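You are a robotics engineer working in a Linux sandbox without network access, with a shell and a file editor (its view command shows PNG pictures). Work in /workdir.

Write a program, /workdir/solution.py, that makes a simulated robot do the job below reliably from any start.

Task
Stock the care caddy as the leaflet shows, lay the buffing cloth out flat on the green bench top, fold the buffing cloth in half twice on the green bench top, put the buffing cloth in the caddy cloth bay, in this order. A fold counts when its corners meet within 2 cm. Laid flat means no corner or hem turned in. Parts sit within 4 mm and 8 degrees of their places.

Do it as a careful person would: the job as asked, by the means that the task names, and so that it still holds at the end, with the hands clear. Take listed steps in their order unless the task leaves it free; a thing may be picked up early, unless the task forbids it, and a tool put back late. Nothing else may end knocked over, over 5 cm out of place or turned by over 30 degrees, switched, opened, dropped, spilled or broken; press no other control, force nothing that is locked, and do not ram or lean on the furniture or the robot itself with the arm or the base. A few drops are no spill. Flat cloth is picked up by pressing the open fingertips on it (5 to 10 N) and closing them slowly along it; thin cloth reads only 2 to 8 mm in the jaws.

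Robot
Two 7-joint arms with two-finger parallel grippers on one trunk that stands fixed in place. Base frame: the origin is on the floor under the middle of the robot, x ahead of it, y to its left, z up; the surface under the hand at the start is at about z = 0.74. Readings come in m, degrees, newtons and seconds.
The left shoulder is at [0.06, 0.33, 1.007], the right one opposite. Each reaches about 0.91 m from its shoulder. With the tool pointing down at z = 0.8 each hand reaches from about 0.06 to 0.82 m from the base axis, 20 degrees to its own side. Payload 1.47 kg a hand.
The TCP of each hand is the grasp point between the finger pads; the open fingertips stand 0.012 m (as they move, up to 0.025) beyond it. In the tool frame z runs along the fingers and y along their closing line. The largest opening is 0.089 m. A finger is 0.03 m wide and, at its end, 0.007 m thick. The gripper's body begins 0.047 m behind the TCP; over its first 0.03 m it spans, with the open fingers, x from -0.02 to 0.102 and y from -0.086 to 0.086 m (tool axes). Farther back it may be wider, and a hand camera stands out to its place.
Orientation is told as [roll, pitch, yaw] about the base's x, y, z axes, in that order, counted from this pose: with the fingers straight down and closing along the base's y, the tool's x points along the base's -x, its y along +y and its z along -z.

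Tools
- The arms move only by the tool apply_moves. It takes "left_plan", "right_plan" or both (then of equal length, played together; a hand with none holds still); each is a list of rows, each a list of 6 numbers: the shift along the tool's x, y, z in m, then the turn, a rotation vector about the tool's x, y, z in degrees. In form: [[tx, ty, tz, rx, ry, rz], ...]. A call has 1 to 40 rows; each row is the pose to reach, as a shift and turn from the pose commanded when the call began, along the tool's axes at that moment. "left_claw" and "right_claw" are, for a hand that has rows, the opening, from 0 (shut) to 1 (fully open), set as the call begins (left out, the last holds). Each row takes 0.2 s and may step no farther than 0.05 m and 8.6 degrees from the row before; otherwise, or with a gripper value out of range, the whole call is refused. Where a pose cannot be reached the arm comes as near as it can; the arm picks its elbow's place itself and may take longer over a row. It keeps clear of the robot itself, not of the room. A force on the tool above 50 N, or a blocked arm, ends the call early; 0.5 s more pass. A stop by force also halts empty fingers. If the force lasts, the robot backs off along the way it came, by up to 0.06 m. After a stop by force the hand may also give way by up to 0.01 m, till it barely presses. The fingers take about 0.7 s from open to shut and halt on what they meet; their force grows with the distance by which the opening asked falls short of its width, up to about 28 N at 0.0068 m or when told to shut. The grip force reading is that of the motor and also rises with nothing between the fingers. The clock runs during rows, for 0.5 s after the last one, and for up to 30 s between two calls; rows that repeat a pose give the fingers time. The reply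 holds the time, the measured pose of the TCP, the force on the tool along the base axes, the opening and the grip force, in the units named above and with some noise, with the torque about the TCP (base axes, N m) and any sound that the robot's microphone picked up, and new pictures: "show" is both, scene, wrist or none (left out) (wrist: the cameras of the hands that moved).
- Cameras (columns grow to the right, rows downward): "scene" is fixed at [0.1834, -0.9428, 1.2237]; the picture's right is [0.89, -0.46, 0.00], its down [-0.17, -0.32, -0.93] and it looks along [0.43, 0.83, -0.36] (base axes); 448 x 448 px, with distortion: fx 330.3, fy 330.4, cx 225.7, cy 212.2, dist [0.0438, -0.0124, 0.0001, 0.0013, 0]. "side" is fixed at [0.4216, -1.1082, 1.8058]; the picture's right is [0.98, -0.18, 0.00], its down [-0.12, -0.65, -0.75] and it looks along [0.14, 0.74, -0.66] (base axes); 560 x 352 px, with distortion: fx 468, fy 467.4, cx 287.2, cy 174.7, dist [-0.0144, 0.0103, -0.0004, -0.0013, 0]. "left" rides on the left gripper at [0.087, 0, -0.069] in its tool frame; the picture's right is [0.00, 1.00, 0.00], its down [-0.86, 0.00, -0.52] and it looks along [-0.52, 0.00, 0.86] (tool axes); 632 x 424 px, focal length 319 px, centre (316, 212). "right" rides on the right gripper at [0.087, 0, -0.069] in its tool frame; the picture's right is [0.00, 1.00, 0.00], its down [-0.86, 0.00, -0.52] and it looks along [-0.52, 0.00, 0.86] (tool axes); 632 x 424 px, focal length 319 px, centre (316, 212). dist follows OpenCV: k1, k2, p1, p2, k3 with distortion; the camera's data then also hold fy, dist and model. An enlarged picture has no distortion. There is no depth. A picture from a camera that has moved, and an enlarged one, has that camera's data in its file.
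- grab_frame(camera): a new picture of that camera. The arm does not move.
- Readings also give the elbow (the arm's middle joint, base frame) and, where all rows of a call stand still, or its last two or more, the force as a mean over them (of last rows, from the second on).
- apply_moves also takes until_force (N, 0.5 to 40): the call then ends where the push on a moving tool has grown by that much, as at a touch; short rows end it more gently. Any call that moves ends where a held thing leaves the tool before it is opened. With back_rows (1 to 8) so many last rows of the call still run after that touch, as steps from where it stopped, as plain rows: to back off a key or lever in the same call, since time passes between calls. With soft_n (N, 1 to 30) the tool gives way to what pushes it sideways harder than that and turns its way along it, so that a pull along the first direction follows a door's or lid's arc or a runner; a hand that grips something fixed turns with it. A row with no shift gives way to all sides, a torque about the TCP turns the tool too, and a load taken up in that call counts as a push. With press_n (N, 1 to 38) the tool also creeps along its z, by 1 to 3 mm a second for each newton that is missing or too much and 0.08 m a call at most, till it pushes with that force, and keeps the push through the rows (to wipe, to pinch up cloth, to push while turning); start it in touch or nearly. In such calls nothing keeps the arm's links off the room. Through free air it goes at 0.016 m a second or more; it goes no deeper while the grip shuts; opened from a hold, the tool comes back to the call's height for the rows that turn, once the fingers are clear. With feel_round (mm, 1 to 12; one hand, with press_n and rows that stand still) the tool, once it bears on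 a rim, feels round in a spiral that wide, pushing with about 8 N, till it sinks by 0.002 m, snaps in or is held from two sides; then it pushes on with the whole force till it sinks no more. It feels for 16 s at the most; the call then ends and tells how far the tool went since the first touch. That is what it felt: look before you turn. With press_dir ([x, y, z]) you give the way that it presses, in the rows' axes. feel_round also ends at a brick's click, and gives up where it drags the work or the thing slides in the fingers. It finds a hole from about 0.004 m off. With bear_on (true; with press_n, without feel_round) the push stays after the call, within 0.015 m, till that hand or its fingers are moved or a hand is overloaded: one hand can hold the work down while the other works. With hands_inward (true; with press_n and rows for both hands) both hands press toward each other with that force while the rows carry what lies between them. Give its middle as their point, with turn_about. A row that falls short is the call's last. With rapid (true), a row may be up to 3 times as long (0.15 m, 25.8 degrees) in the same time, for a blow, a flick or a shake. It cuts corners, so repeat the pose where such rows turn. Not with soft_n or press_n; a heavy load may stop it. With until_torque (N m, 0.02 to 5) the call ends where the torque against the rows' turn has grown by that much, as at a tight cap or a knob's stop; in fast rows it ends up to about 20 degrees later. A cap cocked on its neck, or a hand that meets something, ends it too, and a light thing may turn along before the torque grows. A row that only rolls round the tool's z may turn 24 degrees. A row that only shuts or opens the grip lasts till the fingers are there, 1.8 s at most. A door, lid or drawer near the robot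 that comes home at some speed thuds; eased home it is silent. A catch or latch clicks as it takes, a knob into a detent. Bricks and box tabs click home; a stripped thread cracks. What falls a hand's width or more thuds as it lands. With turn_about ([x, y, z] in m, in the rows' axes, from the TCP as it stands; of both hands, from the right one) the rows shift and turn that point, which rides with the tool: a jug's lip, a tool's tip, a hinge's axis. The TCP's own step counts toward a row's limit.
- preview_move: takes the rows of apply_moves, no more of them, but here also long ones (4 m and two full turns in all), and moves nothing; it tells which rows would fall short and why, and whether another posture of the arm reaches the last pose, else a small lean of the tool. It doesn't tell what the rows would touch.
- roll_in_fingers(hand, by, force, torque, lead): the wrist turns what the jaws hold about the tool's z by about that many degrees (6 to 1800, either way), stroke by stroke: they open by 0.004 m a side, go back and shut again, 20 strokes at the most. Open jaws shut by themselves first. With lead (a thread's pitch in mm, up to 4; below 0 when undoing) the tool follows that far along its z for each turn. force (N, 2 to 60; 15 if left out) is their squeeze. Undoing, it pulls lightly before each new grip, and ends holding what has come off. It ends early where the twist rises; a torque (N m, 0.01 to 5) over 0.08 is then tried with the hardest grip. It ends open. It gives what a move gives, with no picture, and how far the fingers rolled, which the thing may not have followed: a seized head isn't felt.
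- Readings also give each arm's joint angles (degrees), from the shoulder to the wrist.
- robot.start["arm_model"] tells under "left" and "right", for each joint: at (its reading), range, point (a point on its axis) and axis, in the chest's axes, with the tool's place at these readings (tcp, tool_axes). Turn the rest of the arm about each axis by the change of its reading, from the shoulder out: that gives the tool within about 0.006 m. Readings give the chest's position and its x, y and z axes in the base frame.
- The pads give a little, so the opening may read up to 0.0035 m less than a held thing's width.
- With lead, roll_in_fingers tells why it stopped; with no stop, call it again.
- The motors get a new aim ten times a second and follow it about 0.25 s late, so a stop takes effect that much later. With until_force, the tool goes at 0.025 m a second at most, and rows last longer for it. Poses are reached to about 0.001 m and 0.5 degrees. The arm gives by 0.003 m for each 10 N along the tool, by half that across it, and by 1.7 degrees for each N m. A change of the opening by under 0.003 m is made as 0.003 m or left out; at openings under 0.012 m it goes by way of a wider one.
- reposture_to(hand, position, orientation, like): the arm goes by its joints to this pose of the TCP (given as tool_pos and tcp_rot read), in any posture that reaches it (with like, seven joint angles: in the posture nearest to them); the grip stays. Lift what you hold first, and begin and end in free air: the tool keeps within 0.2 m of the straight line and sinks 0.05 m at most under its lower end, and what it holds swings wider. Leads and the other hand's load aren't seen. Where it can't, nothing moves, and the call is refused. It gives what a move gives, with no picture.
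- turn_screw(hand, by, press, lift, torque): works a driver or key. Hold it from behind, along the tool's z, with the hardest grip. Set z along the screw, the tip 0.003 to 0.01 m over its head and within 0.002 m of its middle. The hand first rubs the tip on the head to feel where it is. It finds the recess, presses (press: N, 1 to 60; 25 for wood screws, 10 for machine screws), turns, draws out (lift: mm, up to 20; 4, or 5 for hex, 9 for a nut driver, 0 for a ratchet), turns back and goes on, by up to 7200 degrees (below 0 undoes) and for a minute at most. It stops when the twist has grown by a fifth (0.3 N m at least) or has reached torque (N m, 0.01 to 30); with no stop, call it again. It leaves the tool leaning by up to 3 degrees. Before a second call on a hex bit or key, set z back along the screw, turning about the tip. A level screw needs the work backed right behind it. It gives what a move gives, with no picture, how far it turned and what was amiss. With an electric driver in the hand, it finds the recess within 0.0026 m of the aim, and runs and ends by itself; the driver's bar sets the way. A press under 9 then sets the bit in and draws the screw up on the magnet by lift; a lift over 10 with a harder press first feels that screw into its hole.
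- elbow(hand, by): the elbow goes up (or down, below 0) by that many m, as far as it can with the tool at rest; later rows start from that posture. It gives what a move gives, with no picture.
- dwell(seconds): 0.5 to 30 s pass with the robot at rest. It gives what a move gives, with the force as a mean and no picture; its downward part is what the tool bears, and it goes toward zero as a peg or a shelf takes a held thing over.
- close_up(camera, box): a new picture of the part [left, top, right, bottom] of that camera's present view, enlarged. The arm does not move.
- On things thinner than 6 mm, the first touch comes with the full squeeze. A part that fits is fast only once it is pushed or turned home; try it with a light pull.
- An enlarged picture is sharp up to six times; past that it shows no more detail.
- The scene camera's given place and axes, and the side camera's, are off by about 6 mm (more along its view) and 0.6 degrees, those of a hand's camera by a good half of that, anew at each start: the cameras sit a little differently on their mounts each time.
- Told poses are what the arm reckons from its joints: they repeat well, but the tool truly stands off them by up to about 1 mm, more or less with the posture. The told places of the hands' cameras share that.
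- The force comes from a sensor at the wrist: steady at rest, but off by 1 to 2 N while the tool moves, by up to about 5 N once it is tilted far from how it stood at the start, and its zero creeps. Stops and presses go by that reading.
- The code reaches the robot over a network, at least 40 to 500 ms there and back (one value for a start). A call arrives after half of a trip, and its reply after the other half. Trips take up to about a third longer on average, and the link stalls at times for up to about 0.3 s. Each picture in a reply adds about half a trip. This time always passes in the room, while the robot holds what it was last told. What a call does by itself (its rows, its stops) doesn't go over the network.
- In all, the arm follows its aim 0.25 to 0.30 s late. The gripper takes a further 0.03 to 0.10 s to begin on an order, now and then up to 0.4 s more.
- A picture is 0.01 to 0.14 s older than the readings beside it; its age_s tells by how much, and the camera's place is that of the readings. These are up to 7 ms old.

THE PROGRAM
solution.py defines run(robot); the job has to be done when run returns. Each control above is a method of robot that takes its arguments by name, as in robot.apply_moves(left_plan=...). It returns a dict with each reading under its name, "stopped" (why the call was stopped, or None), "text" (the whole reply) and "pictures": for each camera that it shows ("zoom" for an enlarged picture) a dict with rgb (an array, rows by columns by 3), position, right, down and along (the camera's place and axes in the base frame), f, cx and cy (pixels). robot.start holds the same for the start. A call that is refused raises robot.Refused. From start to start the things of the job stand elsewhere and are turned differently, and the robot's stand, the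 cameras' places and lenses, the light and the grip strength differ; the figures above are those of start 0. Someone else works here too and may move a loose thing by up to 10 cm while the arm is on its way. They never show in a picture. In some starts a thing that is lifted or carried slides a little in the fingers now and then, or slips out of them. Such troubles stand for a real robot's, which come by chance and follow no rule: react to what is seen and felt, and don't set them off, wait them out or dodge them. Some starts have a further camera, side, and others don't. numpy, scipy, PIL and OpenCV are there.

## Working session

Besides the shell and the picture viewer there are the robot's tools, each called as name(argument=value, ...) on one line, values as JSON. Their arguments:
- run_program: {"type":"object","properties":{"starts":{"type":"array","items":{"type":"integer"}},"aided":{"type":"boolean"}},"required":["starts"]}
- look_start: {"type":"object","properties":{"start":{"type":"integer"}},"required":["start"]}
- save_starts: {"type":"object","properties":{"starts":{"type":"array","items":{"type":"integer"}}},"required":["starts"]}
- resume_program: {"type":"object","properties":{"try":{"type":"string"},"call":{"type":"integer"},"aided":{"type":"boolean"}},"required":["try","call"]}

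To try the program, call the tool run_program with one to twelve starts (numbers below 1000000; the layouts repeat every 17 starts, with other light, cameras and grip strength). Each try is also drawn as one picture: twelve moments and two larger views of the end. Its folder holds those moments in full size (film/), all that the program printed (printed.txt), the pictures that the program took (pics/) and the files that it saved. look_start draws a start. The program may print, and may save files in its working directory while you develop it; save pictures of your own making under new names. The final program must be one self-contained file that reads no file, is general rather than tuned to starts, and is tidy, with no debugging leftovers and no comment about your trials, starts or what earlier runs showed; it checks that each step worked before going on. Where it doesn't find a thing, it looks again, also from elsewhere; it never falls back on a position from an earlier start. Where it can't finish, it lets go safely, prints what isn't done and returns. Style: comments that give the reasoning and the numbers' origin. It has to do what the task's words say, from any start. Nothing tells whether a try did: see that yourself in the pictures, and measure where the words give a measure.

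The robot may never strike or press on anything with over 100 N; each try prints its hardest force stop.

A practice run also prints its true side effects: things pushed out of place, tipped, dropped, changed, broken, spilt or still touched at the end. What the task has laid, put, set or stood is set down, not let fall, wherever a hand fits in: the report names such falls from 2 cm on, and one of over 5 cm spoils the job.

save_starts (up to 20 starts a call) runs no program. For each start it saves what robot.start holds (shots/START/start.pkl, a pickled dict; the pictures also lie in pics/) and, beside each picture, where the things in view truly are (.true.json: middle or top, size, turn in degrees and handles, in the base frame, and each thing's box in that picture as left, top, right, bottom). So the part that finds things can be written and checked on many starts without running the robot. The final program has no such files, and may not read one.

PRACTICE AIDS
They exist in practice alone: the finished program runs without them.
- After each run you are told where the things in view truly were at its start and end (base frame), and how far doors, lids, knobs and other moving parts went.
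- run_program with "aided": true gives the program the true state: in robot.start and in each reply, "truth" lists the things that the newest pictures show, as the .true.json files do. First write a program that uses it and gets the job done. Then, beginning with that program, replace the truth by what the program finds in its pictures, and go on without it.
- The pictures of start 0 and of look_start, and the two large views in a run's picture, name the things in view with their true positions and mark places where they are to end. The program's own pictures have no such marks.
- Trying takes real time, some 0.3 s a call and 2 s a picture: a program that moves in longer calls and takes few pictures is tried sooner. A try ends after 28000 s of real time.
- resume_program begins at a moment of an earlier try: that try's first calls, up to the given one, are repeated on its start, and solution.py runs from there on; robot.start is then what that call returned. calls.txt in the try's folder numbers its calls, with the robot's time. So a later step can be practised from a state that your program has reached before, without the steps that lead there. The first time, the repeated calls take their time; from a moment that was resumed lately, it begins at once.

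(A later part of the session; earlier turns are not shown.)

View /workdir/v/scene0.png

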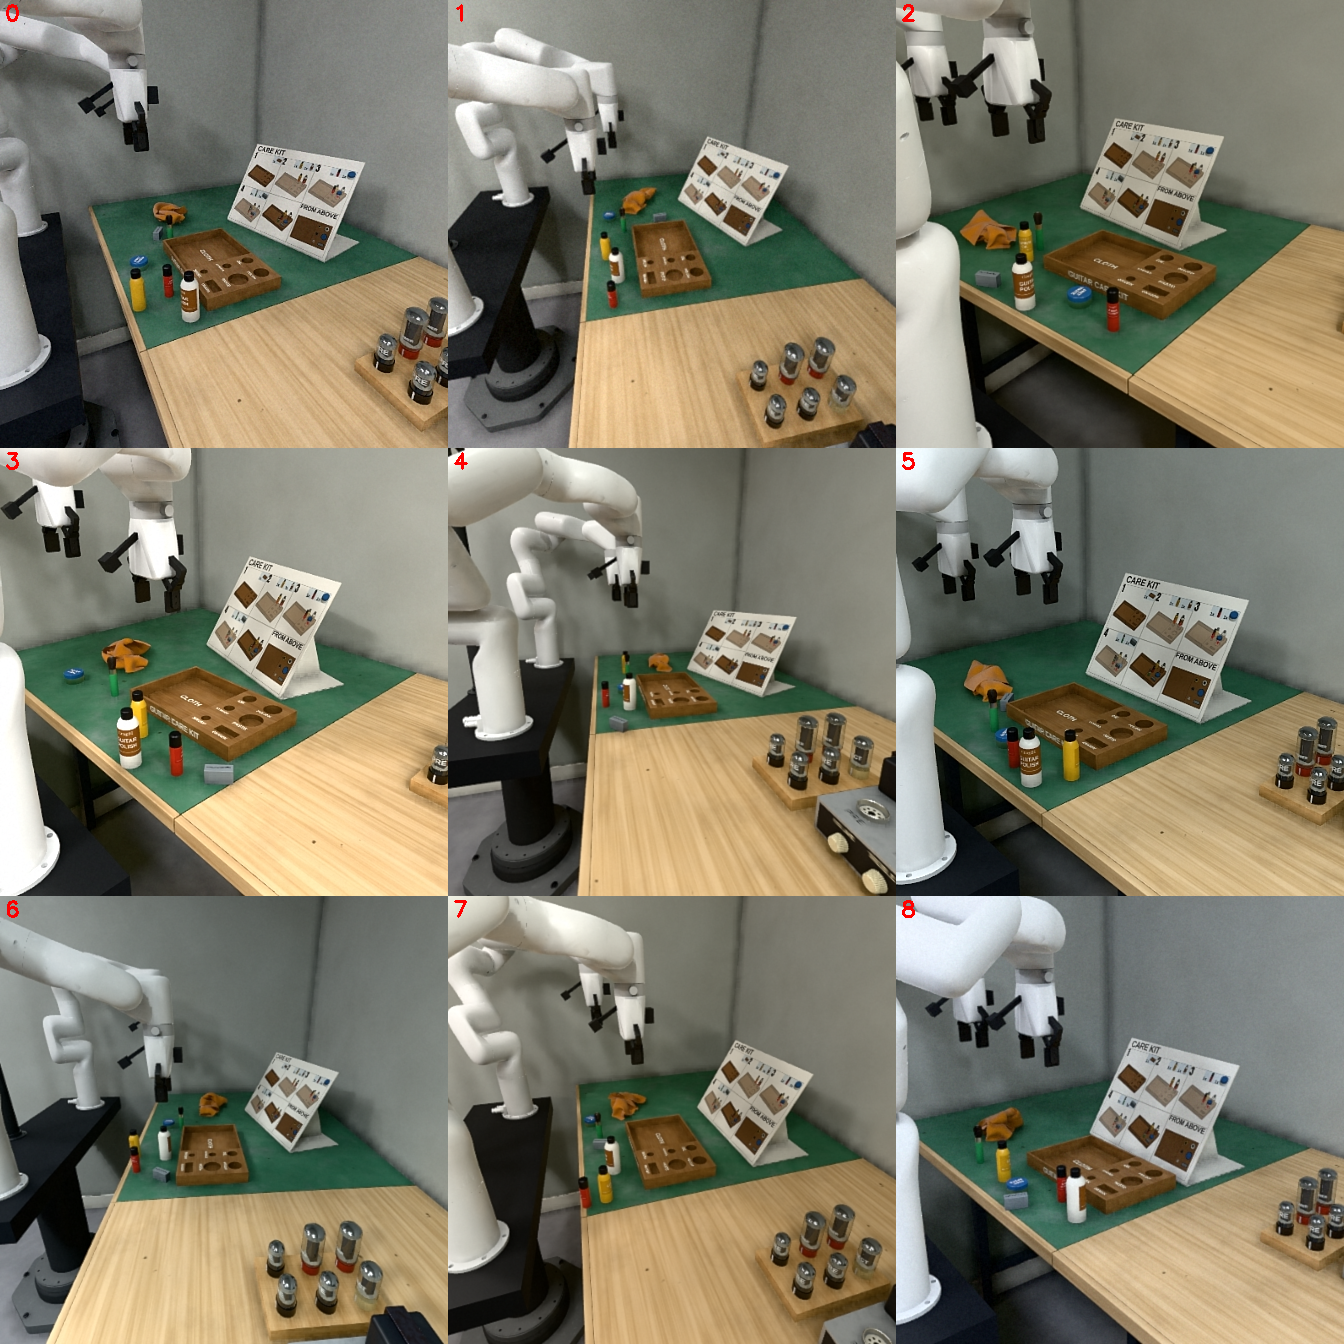

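View /workdir/v/right0.png

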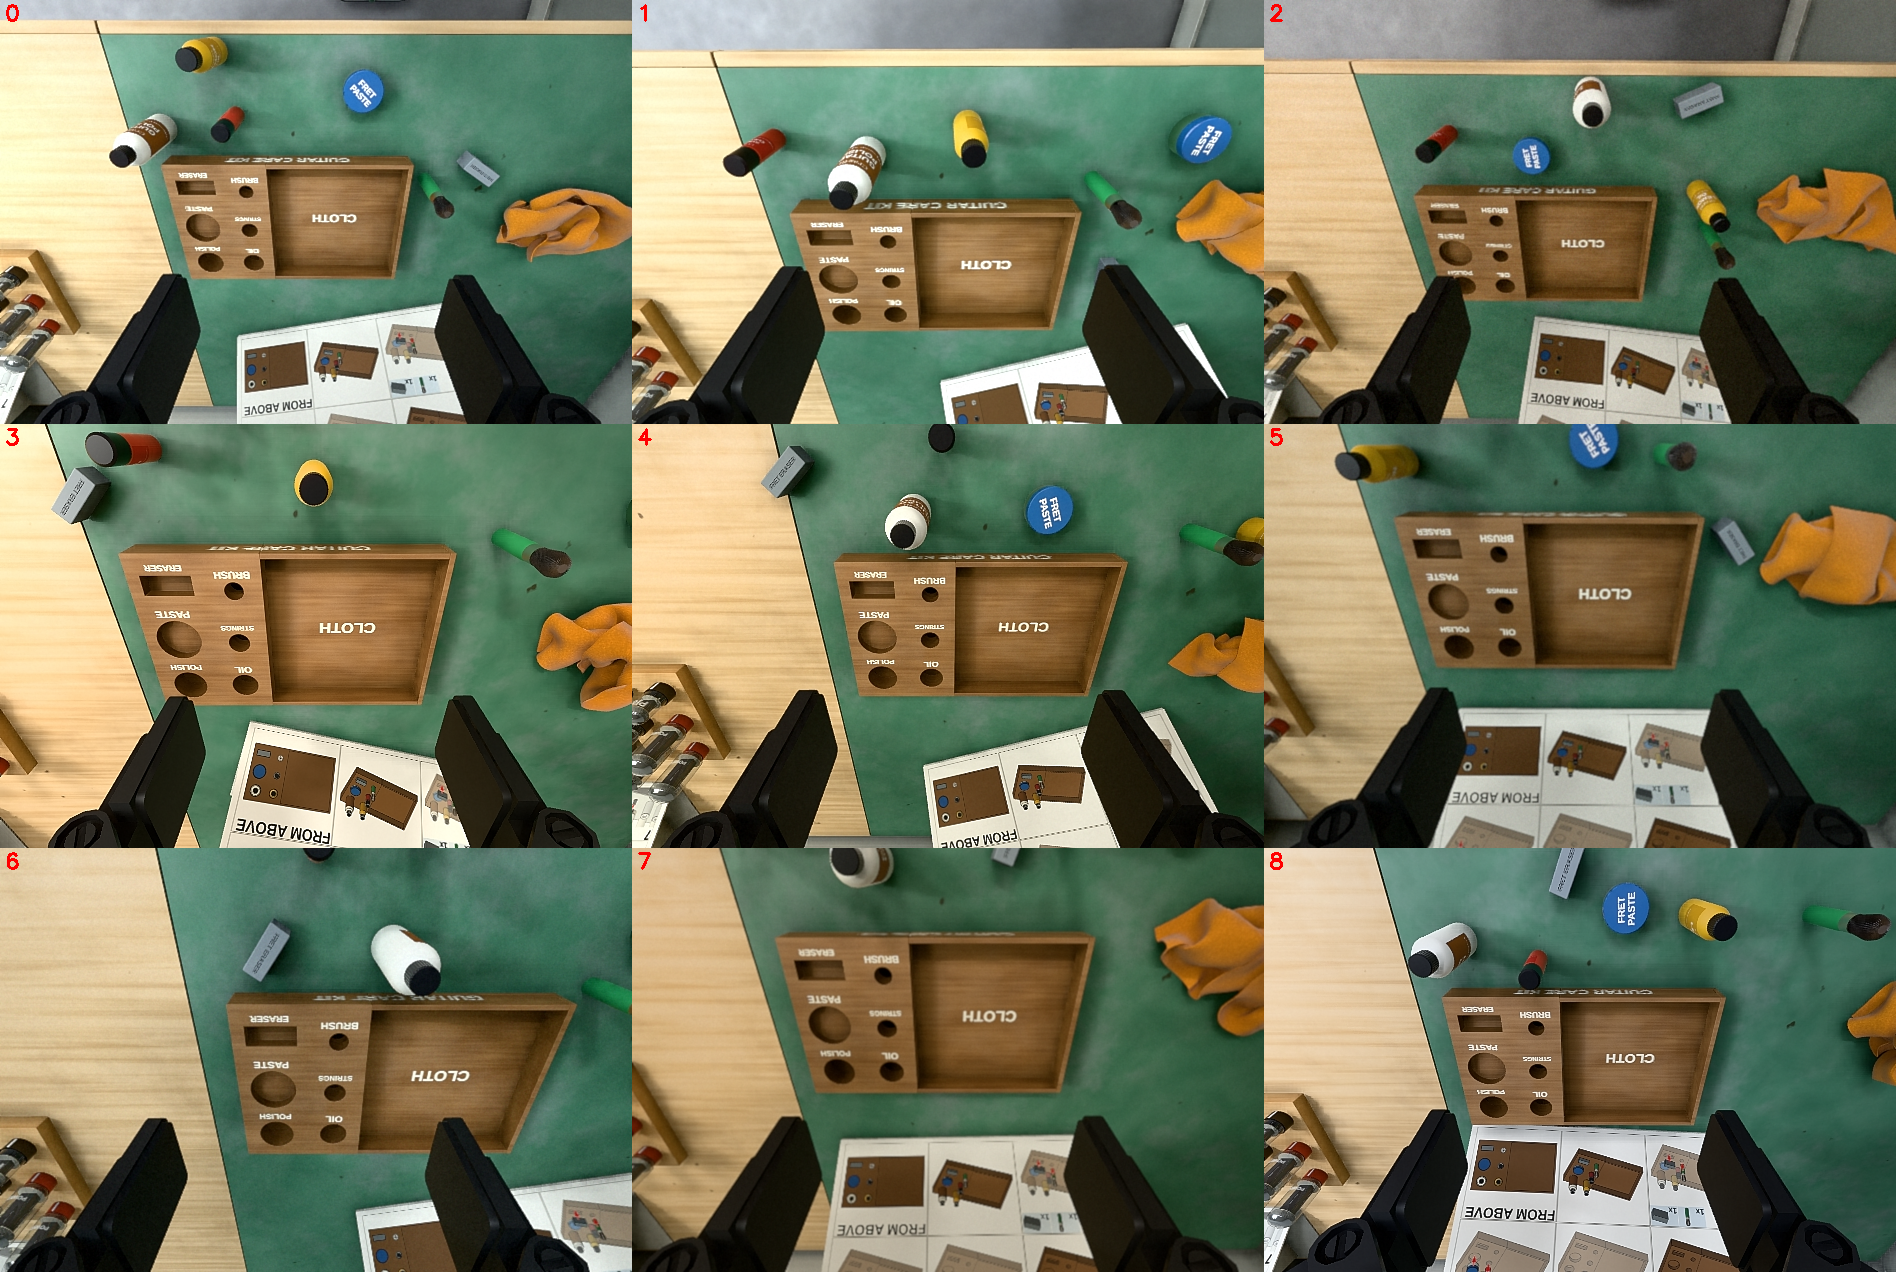

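View /workdir/v/right1.png

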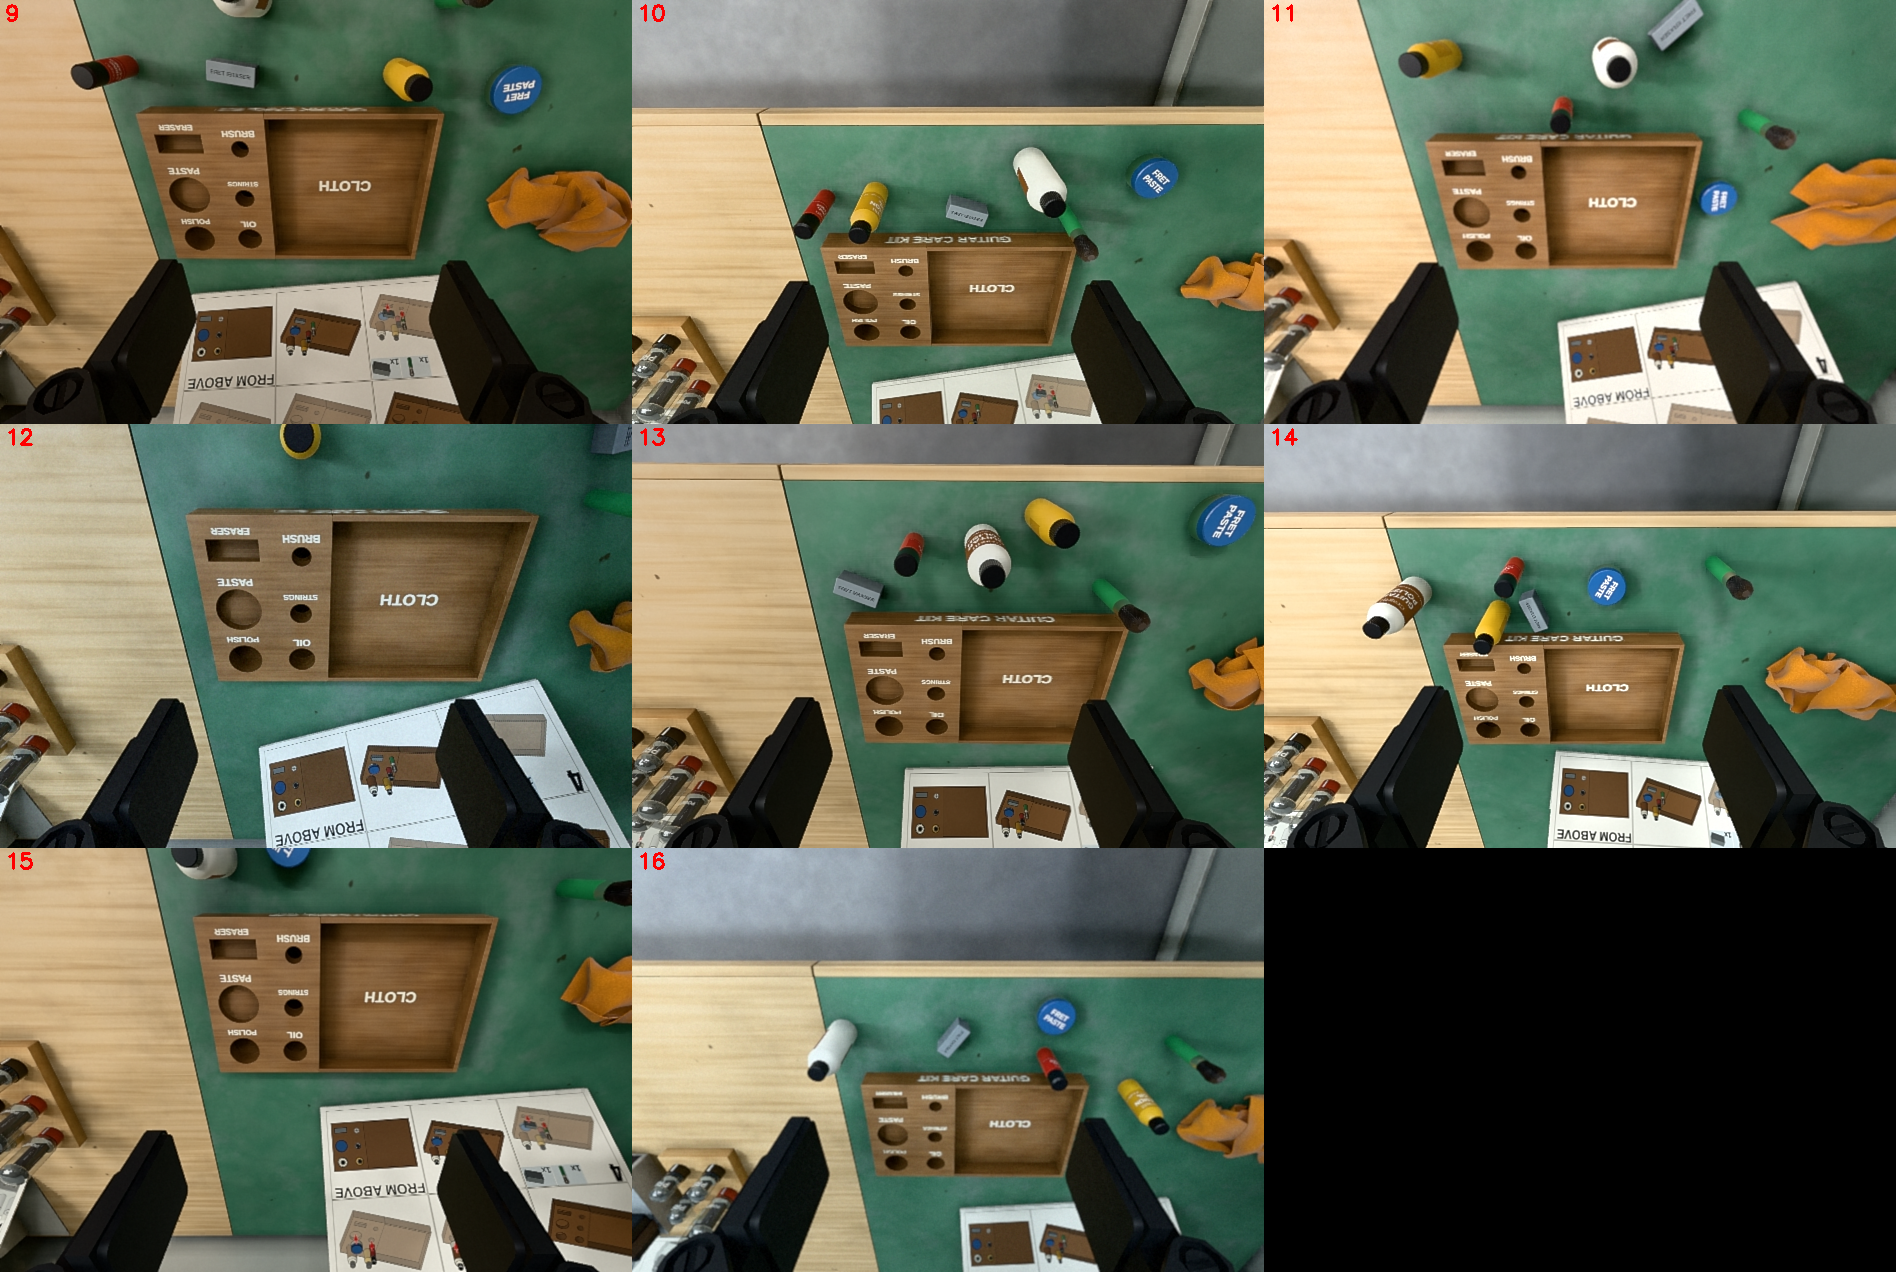

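View /workdir/v/left0.png

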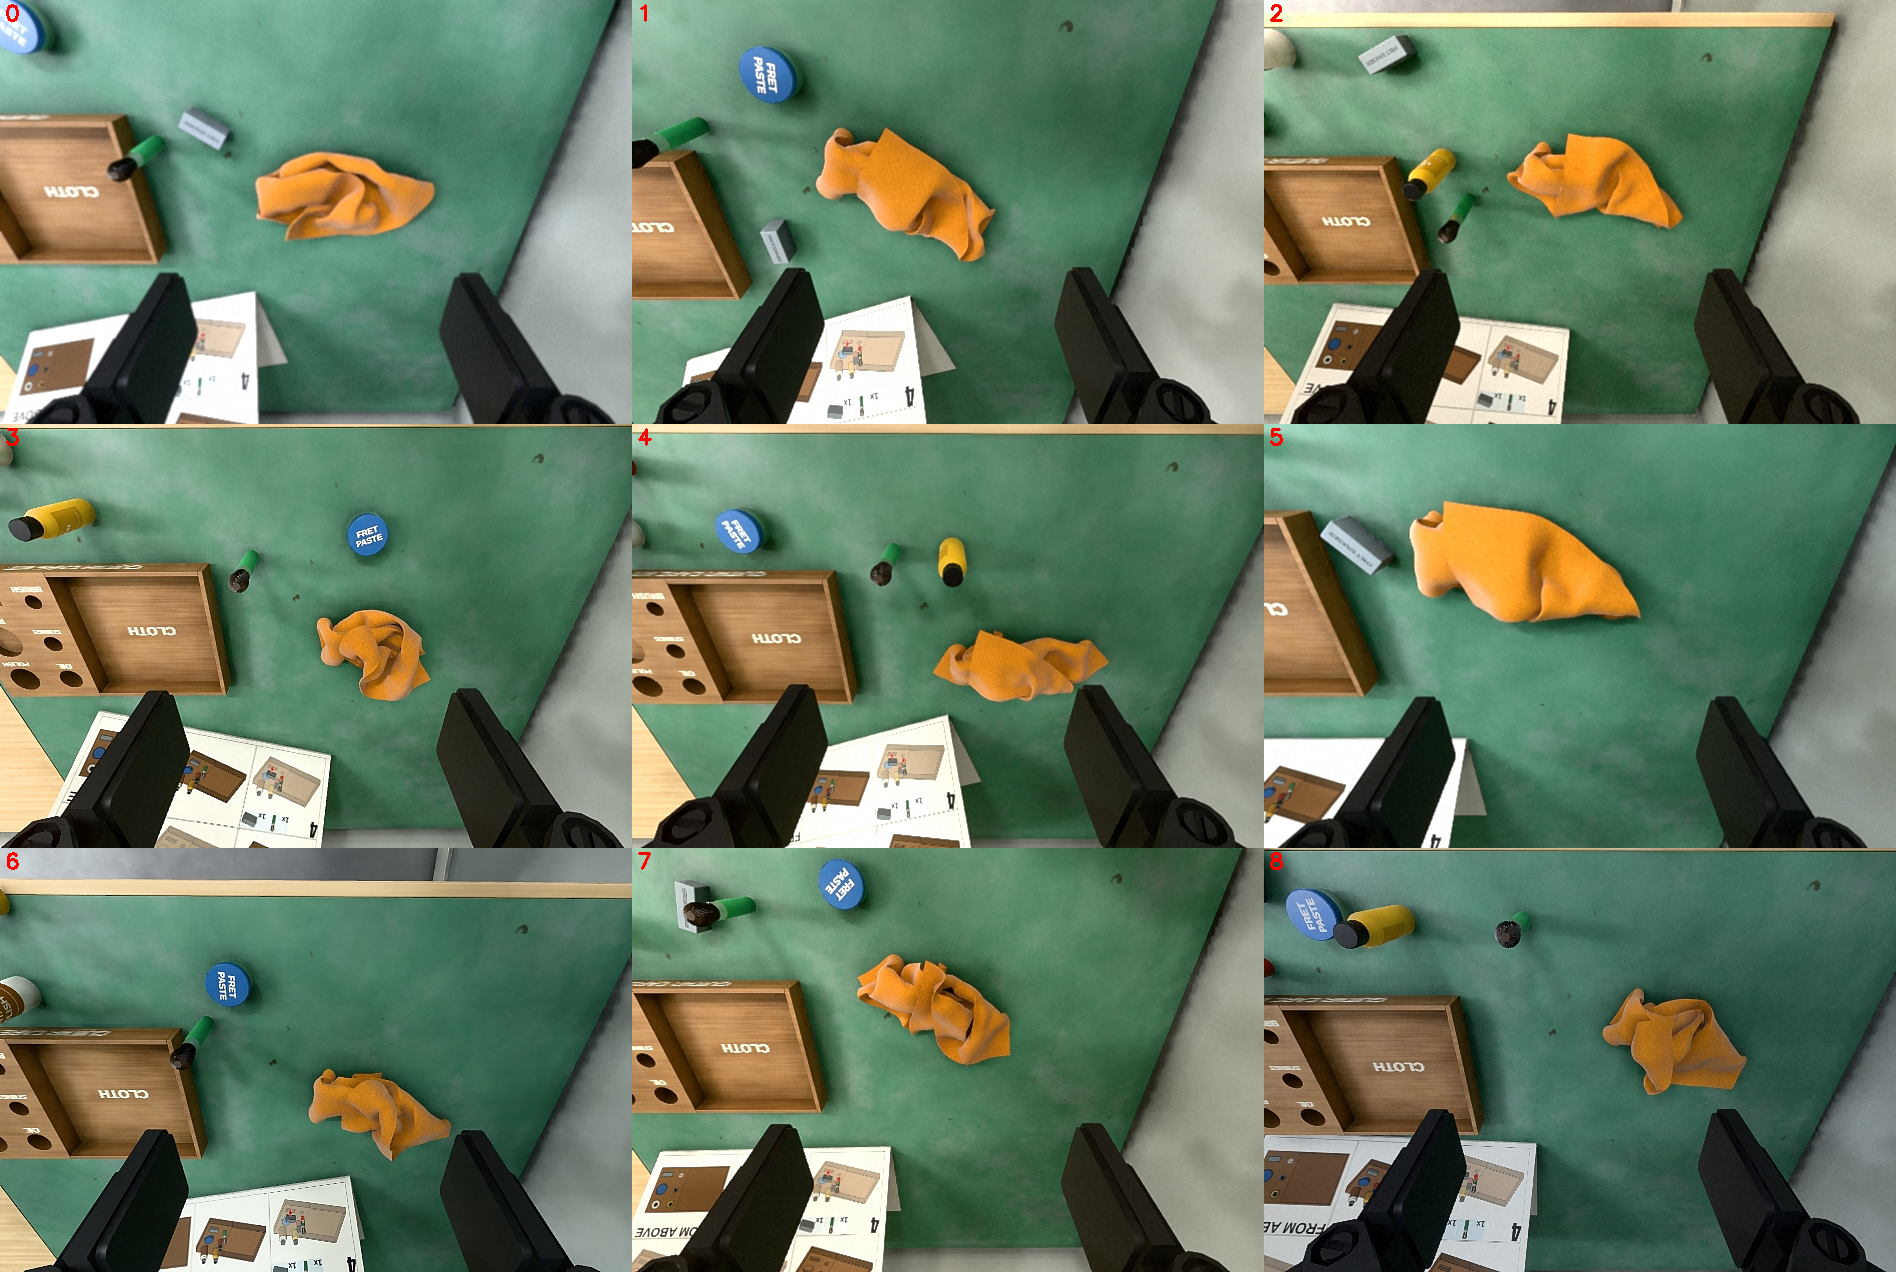

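```bash
cd /workdir; cat > solution.py <<'E'
import numpy as np, cv2, time
def run(robot):
    print(robot.start.keys())
    print(robot.start.get('truth'))
    for i,(cam,box) in enumerate([('scene',[175,105,335,265]),('scene',[180,115,260,195]),('scene',[250,125,330,205]),('scene',[180,165,260,245]),('scene',[240,175,320,255])]):
        t=time.time()
        r=robot.close_up(camera=cam,box=box)
        print(time.time()-t, r.keys(), r['text'])
        p=r['pictures']['zoom']
        print({k:(v if k!='rgb' else v.shape) for k,v in p.items()})
    t=time.time()
    r=robot.apply_moves(right_plan=[[0,0,0,0,-8*k,0] for k in range(1,4)],show='wrist')
    print(time.time()-t, r['text'])
    r=robot.close_up(camera='right',box=[200,150,520,424])
    r=robot.preview_move(right_plan=[[-0.9,0,0,0,0,0]])
    print(r)
E
```

```text
(no output)
```

run_program(starts=[2], aided=true)

```text
start 2: the program ran to its end; ended at 2 s after 8 calls; force stops 0; side effects: none; picture: runs/002_start2/film.png
truly, at the start (base frame, m): guitar polish bottle middle [0.354, -0.129, 0.796], turned 0.0 degrees; lemon oil bottle middle [0.486, 0.029, 0.789], turned -49.0 degrees; fret paste tin middle [0.429, -0.204, 0.753], turned -172.0 degrees; string cleaner stick middle [0.405, -0.314, 0.78], turned -56.0 degrees; fret eraser middle [0.359, 0.0, 0.754], turned -66.0 degrees; dusting brush middle [0.546, 0.051, 0.79], turned -124.0 degrees; buffing cloth middle [0.515, 0.221, 0.758], its own corners [[0.478, 0.229, 0.741], [0.504, 0.122, 0.741], [0.451, 0.195, 0.745], [0.596, 0.329, 0.741]], 23% lying open; green bench top top [0.727, 0.035, 0.74], turned 90.0 degrees; caddy cloth bay top [0.582, -0.136, 0.746], turned 90.0 degrees; care caddy middle [0.582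, -0.202, 0.757], turned -90.0 degrees
truly, at the end (base frame, m): guitar polish bottle middle [0.354, -0.129, 0.796], turned 0.0 degrees; lemon oil bottle middle [0.486, 0.029, 0.789], turned -49.0 degrees; fret paste tin middle [0.429, -0.204, 0.753], turned -172.0 degrees; string cleaner stick middle [0.405, -0.314, 0.78], turned -56.0 degrees; fret eraser middle [0.359, 0.0, 0.754], turned -66.0 degrees; dusting brush middle [0.546, 0.051, 0.79], turned -124.0 degrees; buffing cloth middle [0.515, 0.221, 0.758], its own corners [[0.478, 0.229, 0.741], [0.504, 0.122, 0.741], [0.451, 0.195, 0.745], [0.596, 0.329, 0.741]], 23% lying open; green bench top top [0.727, 0.035, 0.74], turned 90.0 degrees; caddy cloth bay top [0.582, -0.136, 0.746], turned 90.0 degrees; care caddy middle [0.582, -0.202, 0.757], turned -90.0 degrees
h: 0.0888
left_finger_force: 0.1
left_joint angles: [26.2, -20.7, -6.0, 120.3, -2.1, 80.3, -159.0]
left_elbow: [0.0132, 0.3589, 1.3001]
right_tool_pos: [0.3666, -0.1381, 1.0833]
right_tcp_rot: [-0.1, -24.0, -0.2]
right_wrist_force: [-0.9, -0.1, -0.9]
right_wrist_torque: [0.01, -0.17, 0.01]
right_gripper_width: 0.0888
right_finger_force: 0.1
right_joint angles: [55.3, -39.1, -10.3, 137.5, -26.0, 66.1, -126.0]
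right_elbow: [-0.0139, -0.4539, 1.267]
right joints allow a turn about the tool's z of: [360.0, -80.0]
chest position: [-0.0001, -0.0001, 1.0069]
chest axes: [[1.0, 0.0, 0.0], [0.0, 1.0, 0.0], [0.0, 0.0, 1.0]]
{'stopped': None, 'text': 'right hand would fall short: row 1 (row 1: the arm is stretched; short by 0.541 m and 0.0 degrees; no clear posture reaches the last pose from here)', 'right hand would fall short': 'row 1 (row 1: the arm is stretched; short by 0.541 m and 0.0 degrees; no clear posture reaches the last pose from here)', 'truth': [{'name': 'guitar polish bottle', 'centre': [0.354, -0.129, 0.796], 'size': [0.038, 0.038, 0.112], 'yaw': 0.0, 'tilt': 0, 'foot_top_z': [0.74, 0.852]}, {'name': 'lemon oil bottle', 'centre': [0.486, 0.029, 0.789], 'size': [0.03, 0.03, 0.098], 'yaw': -49.0, 'tilt': 0, 'foot_top_z': [0.74, 0.838]}, {'name': 'fret paste tin', 'centre': [0.429, -0.204, 0.753], 'size': [0.048, 0.048, 0.026], 'yaw': -172.0, 'tilt': 0, 'foot_top_z': [0.74, 0.766]}, {'name': 'string cleaner stick', 'centre': [0.405, -0.314, 0.78], 'size': [0.022, 0.022, 0.081], 'yaw': -56.0, 'tilt': 0, 'foot_top_z': [0.74, 0.821]}, {'name': 'fret eraser', 'centre': [0.359, 0.0, 0.754], 'size': [0.05, 0.02, 0.028], 'yaw': -66.0, 'tilt': 0, 'foot_top_z': [0.74, 0.768]}, {'name': 'dusting brush', 'centre': [0.546, 0.051, 0.79], 'size': [0.022, 0.022, 0.1], 'yaw': -124.0, 'tilt': 0, 'foot_top_z': [0.74, 0.84]}, {'name': 'buffing cloth', 'centre': [0.515, 0.221, 0.758], 'corners': [[0.469, 0.15, 0.777], [0.516, 0.118, 0.756], [0.596, 0.329, 0.741], [0.547, 0.342, 0.745]], 'top_z': 0.792, 'own_corners': [[0.478, 0.229, 0.741], [0.504, 0.122, 0.741], [0.451, 0.195, 0.745], [0.596, 0.329, 0.741]], 'lies_open': 0.23}, {'name': 'green bench top', 'top': [0.727, 0.035, 0.74], 'size':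 [0.884, 0.799], 'yaw': 90.0}, {'name': 'caddy cloth bay', 'top': [0.582, -0.136, 0.746], 'size': [0.188, 0.188], 'yaw': 90.0}, {'name': 'care caddy', 'centre': [0.582, -0.202, 0.757], 'size': [0.332, 0.2, 0.034], 'yaw': -90.0, 'tilt': 0, 'foot_top_z': [0.74, 0.774]}], 'pictures': {}}
```

```bash
cd /workdir; ls -R runs/002_start2; cat runs/002_start2/calls.txt; cut -c1-300 runs/002_start2/printed.txt | head -70
```

```text
runs/002_start2:
calls.txt
film
film.png
pics
printed.txt
solution.py

runs/002_start2/film:
00_0s.png
01_0s.png
02_0s.png
03_0s.png
04_0s.png
05_0s.png
06_2s.png
07_2s.png
08_2s.png
09_2s.png
10_2s.png
11_2s.png

runs/002_start2/pics:
000_left.json
000_left.png
000_right.json
000_right.png
000_scene.json
000_scene.png
000_side.json
000_side.png
001_zoom.json
001_zoom.png
002_zoom.json
002_zoom.png
003_zoom.json
003_zoom.png
004_zoom.json
004_zoom.png
005_zoom.json
005_zoom.png
006_right.json
006_right.png
007_zoom.json
007_zoom.png
1 0.1 s close_up
2 0.3 s close_up
3 0.4 s close_up
4 0.6 s close_up
5 0.8 s close_up
6 2.1 s apply_moves
7 2.2 s close_up
8 2.4 s preview_move
dict_keys(['stopped', 'text', 'clock', 'left_tool_pos', 'left_tcp_rot', 'left_wrist_force', 'left_wrist_torque', 'left_gripper_width', 'left_finger_force', 'left_joint angles', 'left_elbow', 'right_tool_pos', 'right_tcp_rot', 'right_wrist_force', 'right_wrist_torque', 'right_gripper_width', 'right_f
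[{'name': 'guitar polish bottle', 'centre': [0.354, -0.129, 0.796], 'size': [0.038, 0.038, 0.112], 'yaw': 0.0, 'tilt': 0, 'foot_top_z': [0.74, 0.852]}, {'name': 'lemon oil bottle', 'centre': [0.486, 0.029, 0.789], 'size': [0.03, 0.03, 0.098], 'yaw': -49.0, 'tilt': 0, 'foot_top_z': [0.74, 0.838]}, {'
0.6542246341705322 dict_keys(['stopped', 'text', '2.81 times; it has an f, cx and cy of its own', 'truth', 'pictures']) 2.81 times; it has an f, cx and cy of its own
{'position': array([-0.1214, -0.7808,  1.2222]), 'right': array([ 0.6426, -0.7662,  0.    ]), 'down': array([-0.2672, -0.224 , -0.9372]), 'along': array([ 0.7182,  0.6022, -0.3487]), 'f': 1273.0, 'cx': 142.2, 'cy': 299.9, 'age_s': 0.098, 'rgb': (448, 448, 3)}
0.46045899391174316 dict_keys(['stopped', 'text', '5.60 times; it has an f, cx and cy of its own', 'truth', 'pictures']) 5.60 times; it has an f, cx and cy of its own
{'position': array([-0.1214, -0.7808,  1.2222]), 'right': array([ 0.6426, -0.7662,  0.    ]), 'down': array([-0.2672, -0.224 , -0.9372]), 'along': array([ 0.7182,  0.6022, -0.3487]), 'f': 2539.2, 'cx': 256.0, 'cy': 543.7, 'age_s': 0.067, 'rgb': (448, 448, 3)}
0.3751990795135498 dict_keys(['stopped', 'text', '5.61 times; it has an f, cx and cy of its own', 'truth', 'pictures']) 5.61 times; it has an f, cx and cy of its own
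{'position': array([-0.1214, -0.7808,  1.2222]), 'right': array([ 0.6426, -0.7662,  0.    ]), 'down': array([-0.2672, -0.224 , -0.9372]), 'along': array([ 0.7182,  0.6022, -0.3487]), 'f': 2544.6, 'cx': -135.9, 'cy': 488.1, 'age_s': 0.113, 'rgb': (448, 448, 3)}
0.41178441047668457 dict_keys(['stopped', 'text', '5.60 times; it has an f, cx and cy of its own', 'truth', 'pictures']) 5.60 times; it has an f, cx and cy of its own
{'position': array([-0.1214, -0.7808,  1.2222]), 'right': array([ 0.6426, -0.7662,  0.    ]), 'down': array([-0.2672, -0.224 , -0.9372]), 'along': array([ 0.7182,  0.6022, -0.3487]), 'f': 2539.2, 'cx': 256.0, 'cy': 264.2, 'age_s': 0.082, 'rgb': (448, 448, 3)}
0.41130518913269043 dict_keys(['stopped', 'text', '5.61 times; it has an f, cx and cy of its own', 'truth', 'pictures']) 5.61 times; it has an f, cx and cy of its own
{'position': array([-0.1214, -0.7808,  1.2222]), 'right': array([ 0.6426, -0.7662,  0.    ]), 'down': array([-0.2672, -0.224 , -0.9372]), 'along': array([ 0.7182,  0.6022, -0.3487]), 'f': 2541.8, 'cx': -79.9, 'cy': 208.1, 'age_s': 0.098, 'rgb': (448, 448, 3)}
1.1843461990356445 clock: 2.1
left_tool_pos: [0.4128, 0.2091, 1.0713]
left_tcp_rot: [0.0, 0.0, 0.0]
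left_wrist_force: [0.0, 0.0, 0.1]
left_wrist_torque: [0.0, 0.0, 0.0]
left_gripper_width: 0.0888
left_finger_force: 0.1
left_joint angles: [26.2, -20.7, -6.0, 120.3, -2.1, 80.3, -159.0]
left_elbow: [0.0132, 0.3589, 1.3001]
right_tool_pos: [0.3666, -0.1381, 1.0833]
right_tcp_rot: [-0.1, -24.0, -0.2]
right_wrist_force: [-0.9, -0.1, -0.9]
right_wrist_torque: [0.01, -0.17, 0.01]
right_gripper_width: 0.0888
right_finger_force: 0.1
right_joint angles: [55.3, -39.1, -10.3, 137.5, -26.0, 66.1, -126.0]
right_elbow: [-0.0139, -0.4539, 1.267]
right joints allow a turn about the tool's z of: [360.0, -80.0]
chest position: [-0.0001, -0.0001, 1.0069]
chest axes: [[1.0, 0.0, 0.0], [0.0, 1.0, 0.0], [0.0, 0.0, 1.0]]
{'stopped': None, 'text': 'right hand would fall short: row 1 (row 1: the arm is stretched; short by 0.541 m and 0.0 degrees; no clear posture reaches the last pose from here)', 'right hand would fall short': 'row 1 (row 1: the arm is stretched; short by 0.541 m and 0.0 degrees; no clear posture rea
```

View /workdir/runs/002_start2/pics/007_zoom.png

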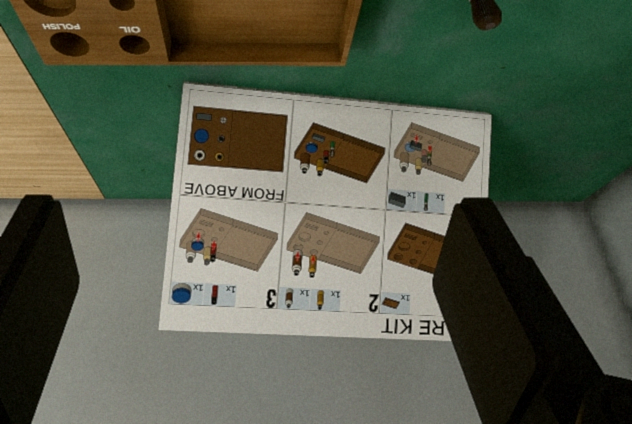

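View /workdir/runs/002_start2/pics/001_zoom.png

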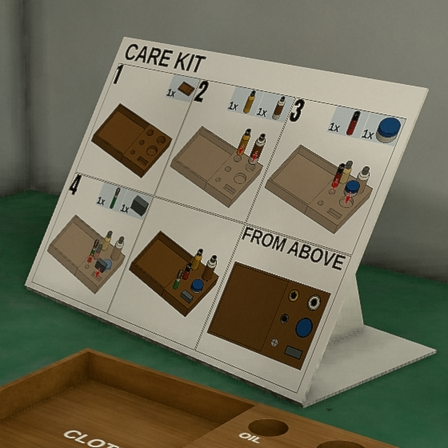

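View /workdir/runs/002_start2/film.png

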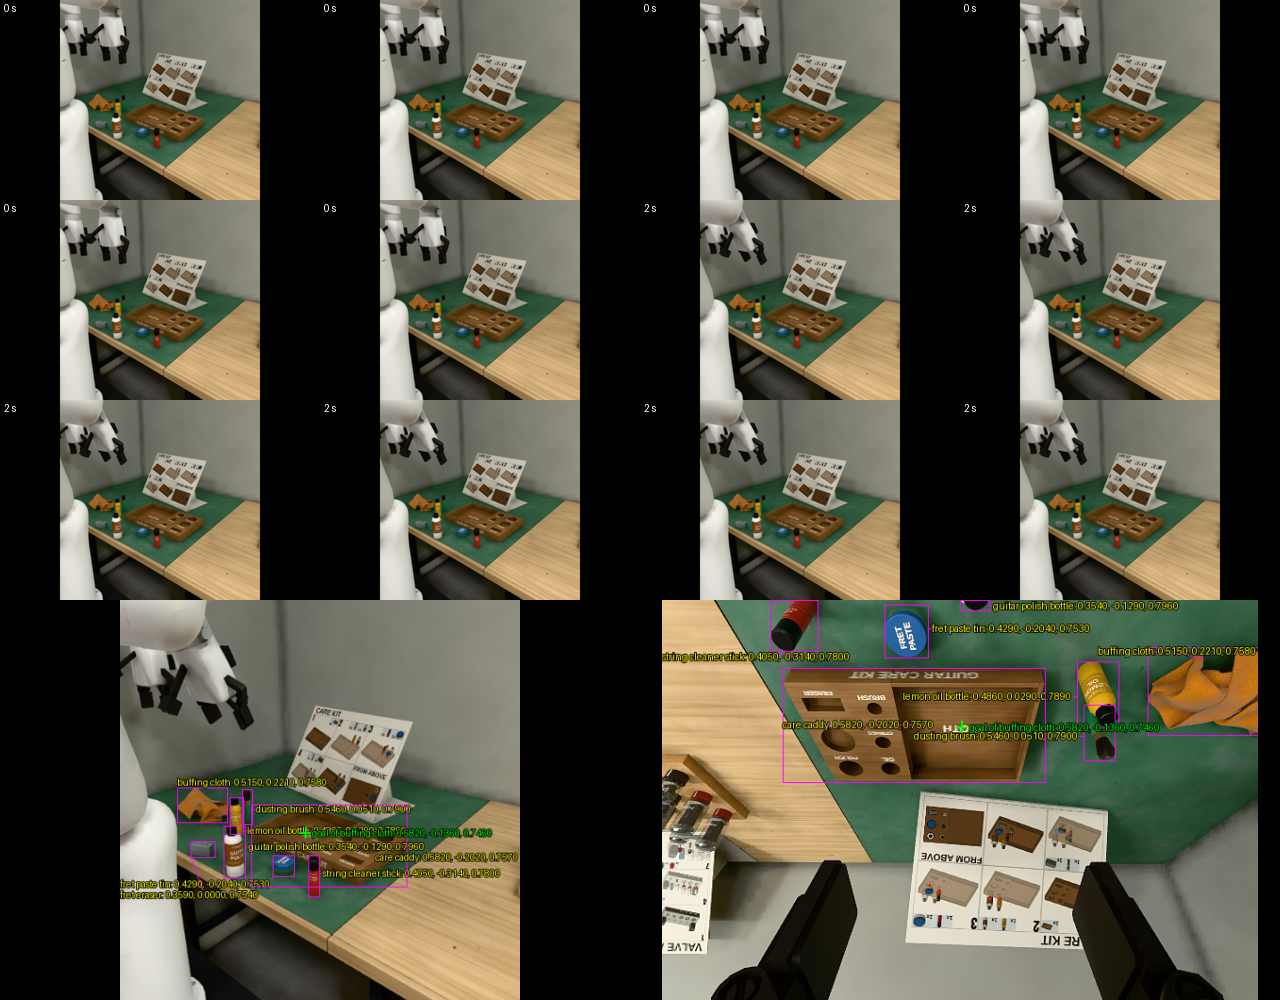

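```bash
cd /workdir; cat > solution.py <<'E'
import numpy as np, cv2, time
def run(robot):
    r=robot.apply_moves(right_plan=[[-0.02*k,0,0,0,-8*k,0] for k in range(1,7)],show='wrist')
    r=robot.apply_moves(right_plan=[[0,0,0,0,0,0.]],show='wrist')
    p=r['pictures']['right']
    def proj(P):
        d=np.array(P)-p['position']
        return p['cx']+p['f']*d@p['right']/(d@p['along']),p['cy']+p['f']*d@p['down']/(d@p['along'])
    im=p['rgb'].astype(int)
    m=(im.min(2)>150)&(im.max(2)-im.min(2)<35)
    n,lab,st,c=cv2.connectedComponentsWithStats(cv2.morphologyEx(m.astype(np.uint8),cv2.MORPH_CLOSE,np.ones((7,7))))
    print(st)
    for x in (225,305,385):
        for y in (60,130,200):
            robot.close_up(camera='right',box=[x,y,x+120,y+80])
E
```

```text
(no output)
```

run_program(starts=[2])

```text
start 2: the program ran to its end; ended at 5 s after 11 calls; force stops 0; side effects: none; picture: runs/003_start2/film.png
truly, at the start (base frame, m): guitar polish bottle middle [0.354, -0.129, 0.796], turned 0.0 degrees; lemon oil bottle middle [0.486, 0.029, 0.789], turned -49.0 degrees; fret paste tin middle [0.429, -0.204, 0.753], turned -172.0 degrees; string cleaner stick middle [0.405, -0.314, 0.78], turned -56.0 degrees; fret eraser middle [0.359, 0.0, 0.754], turned -66.0 degrees; dusting brush middle [0.546, 0.051, 0.79], turned -124.0 degrees; buffing cloth middle [0.515, 0.221, 0.758], its own corners [[0.478, 0.229, 0.741], [0.504, 0.122, 0.741], [0.451, 0.195, 0.745], [0.596, 0.329, 0.741]], 23% lying open; green bench top top [0.727, 0.035, 0.74], turned 90.0 degrees; caddy cloth bay top [0.582, -0.136, 0.746], turned 90.0 degrees; care caddy middle [0.582, -0.202, 0.757], turned -90.0 degrees
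truly, at the end (base frame, m): guitar polish bottle middle [0.354, -0.129, 0.796], turned 0.0 degrees; lemon oil bottle middle [0.486, 0.029, 0.789], turned -49.0 degrees; fret paste tin middle [0.429, -0.204, 0.753], turned -172.0 degrees; string cleaner stick middle [0.405, -0.314, 0.78], turned -56.0 degrees; fret eraser middle [0.359, 0.0, 0.754], turned -66.0 degrees; dusting brush middle [0.546, 0.051, 0.79], turned -124.0 degrees; buffing cloth middle [0.515, 0.221, 0.758], its own corners [[0.478, 0.229, 0.741], [0.504, 0.122, 0.741], [0.451, 0.195, 0.745], [0.596, 0.329, 0.741]], 23% lying open; green bench top top [0.727, 0.035, 0.74], turned 90.0 degrees; caddy cloth bay top [0.582, -0.136, 0.746], turned 90.0 degrees; care caddy middle [0.582, -0.202, 0.757], turned -90.0 degrees
[[     0      0    632    424 223038]
 [   250     50    275    192  28874]
 [   298     60     10      2     13]
 [   329     63      1      1      1]
 [   335     64      2      1      2]
 [     0    143    115    281  16020]
 [    52    252      1      1      1]
 [    61    265      1      1      1]
 [   101    278      1      1      1]
 [    97    280      1      2      2]
 [   111    290      1      1      1]
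 [   101    296      1      1      1]
 [   104    302      2      1      2]
 [   149    310      2      1      2]
 [   141    315      1      2      2]
 [   111    340      1      1      1]
 [   127    340      1      1      1]
 [   118    354      2      2      2]
 [   115    358      2      3      3]]
```

```bash
cd /workdir; python3 -c "
import cv2,glob,numpy as np
f=sorted(glob.glob('runs/003_start2/pics/*zoom.png'))
ims=[cv2.imread(x) for x in f]
print([i.shape for i in ims])
ims=[cv2.resize(i,(632,424)) for i in ims]
cv2.imwrite('v/a.png',np.hstack([np.vstack(ims[k*3:k*3+3]) for k in range(3)])[::-1,::-1])
"
```

```text
[(424, 632, 3), (424, 632, 3), (424, 632, 3), (424, 632, 3), (424, 632, 3), (424, 632, 3), (424, 632, 3), (424, 632, 3), (424, 632, 3)]
```

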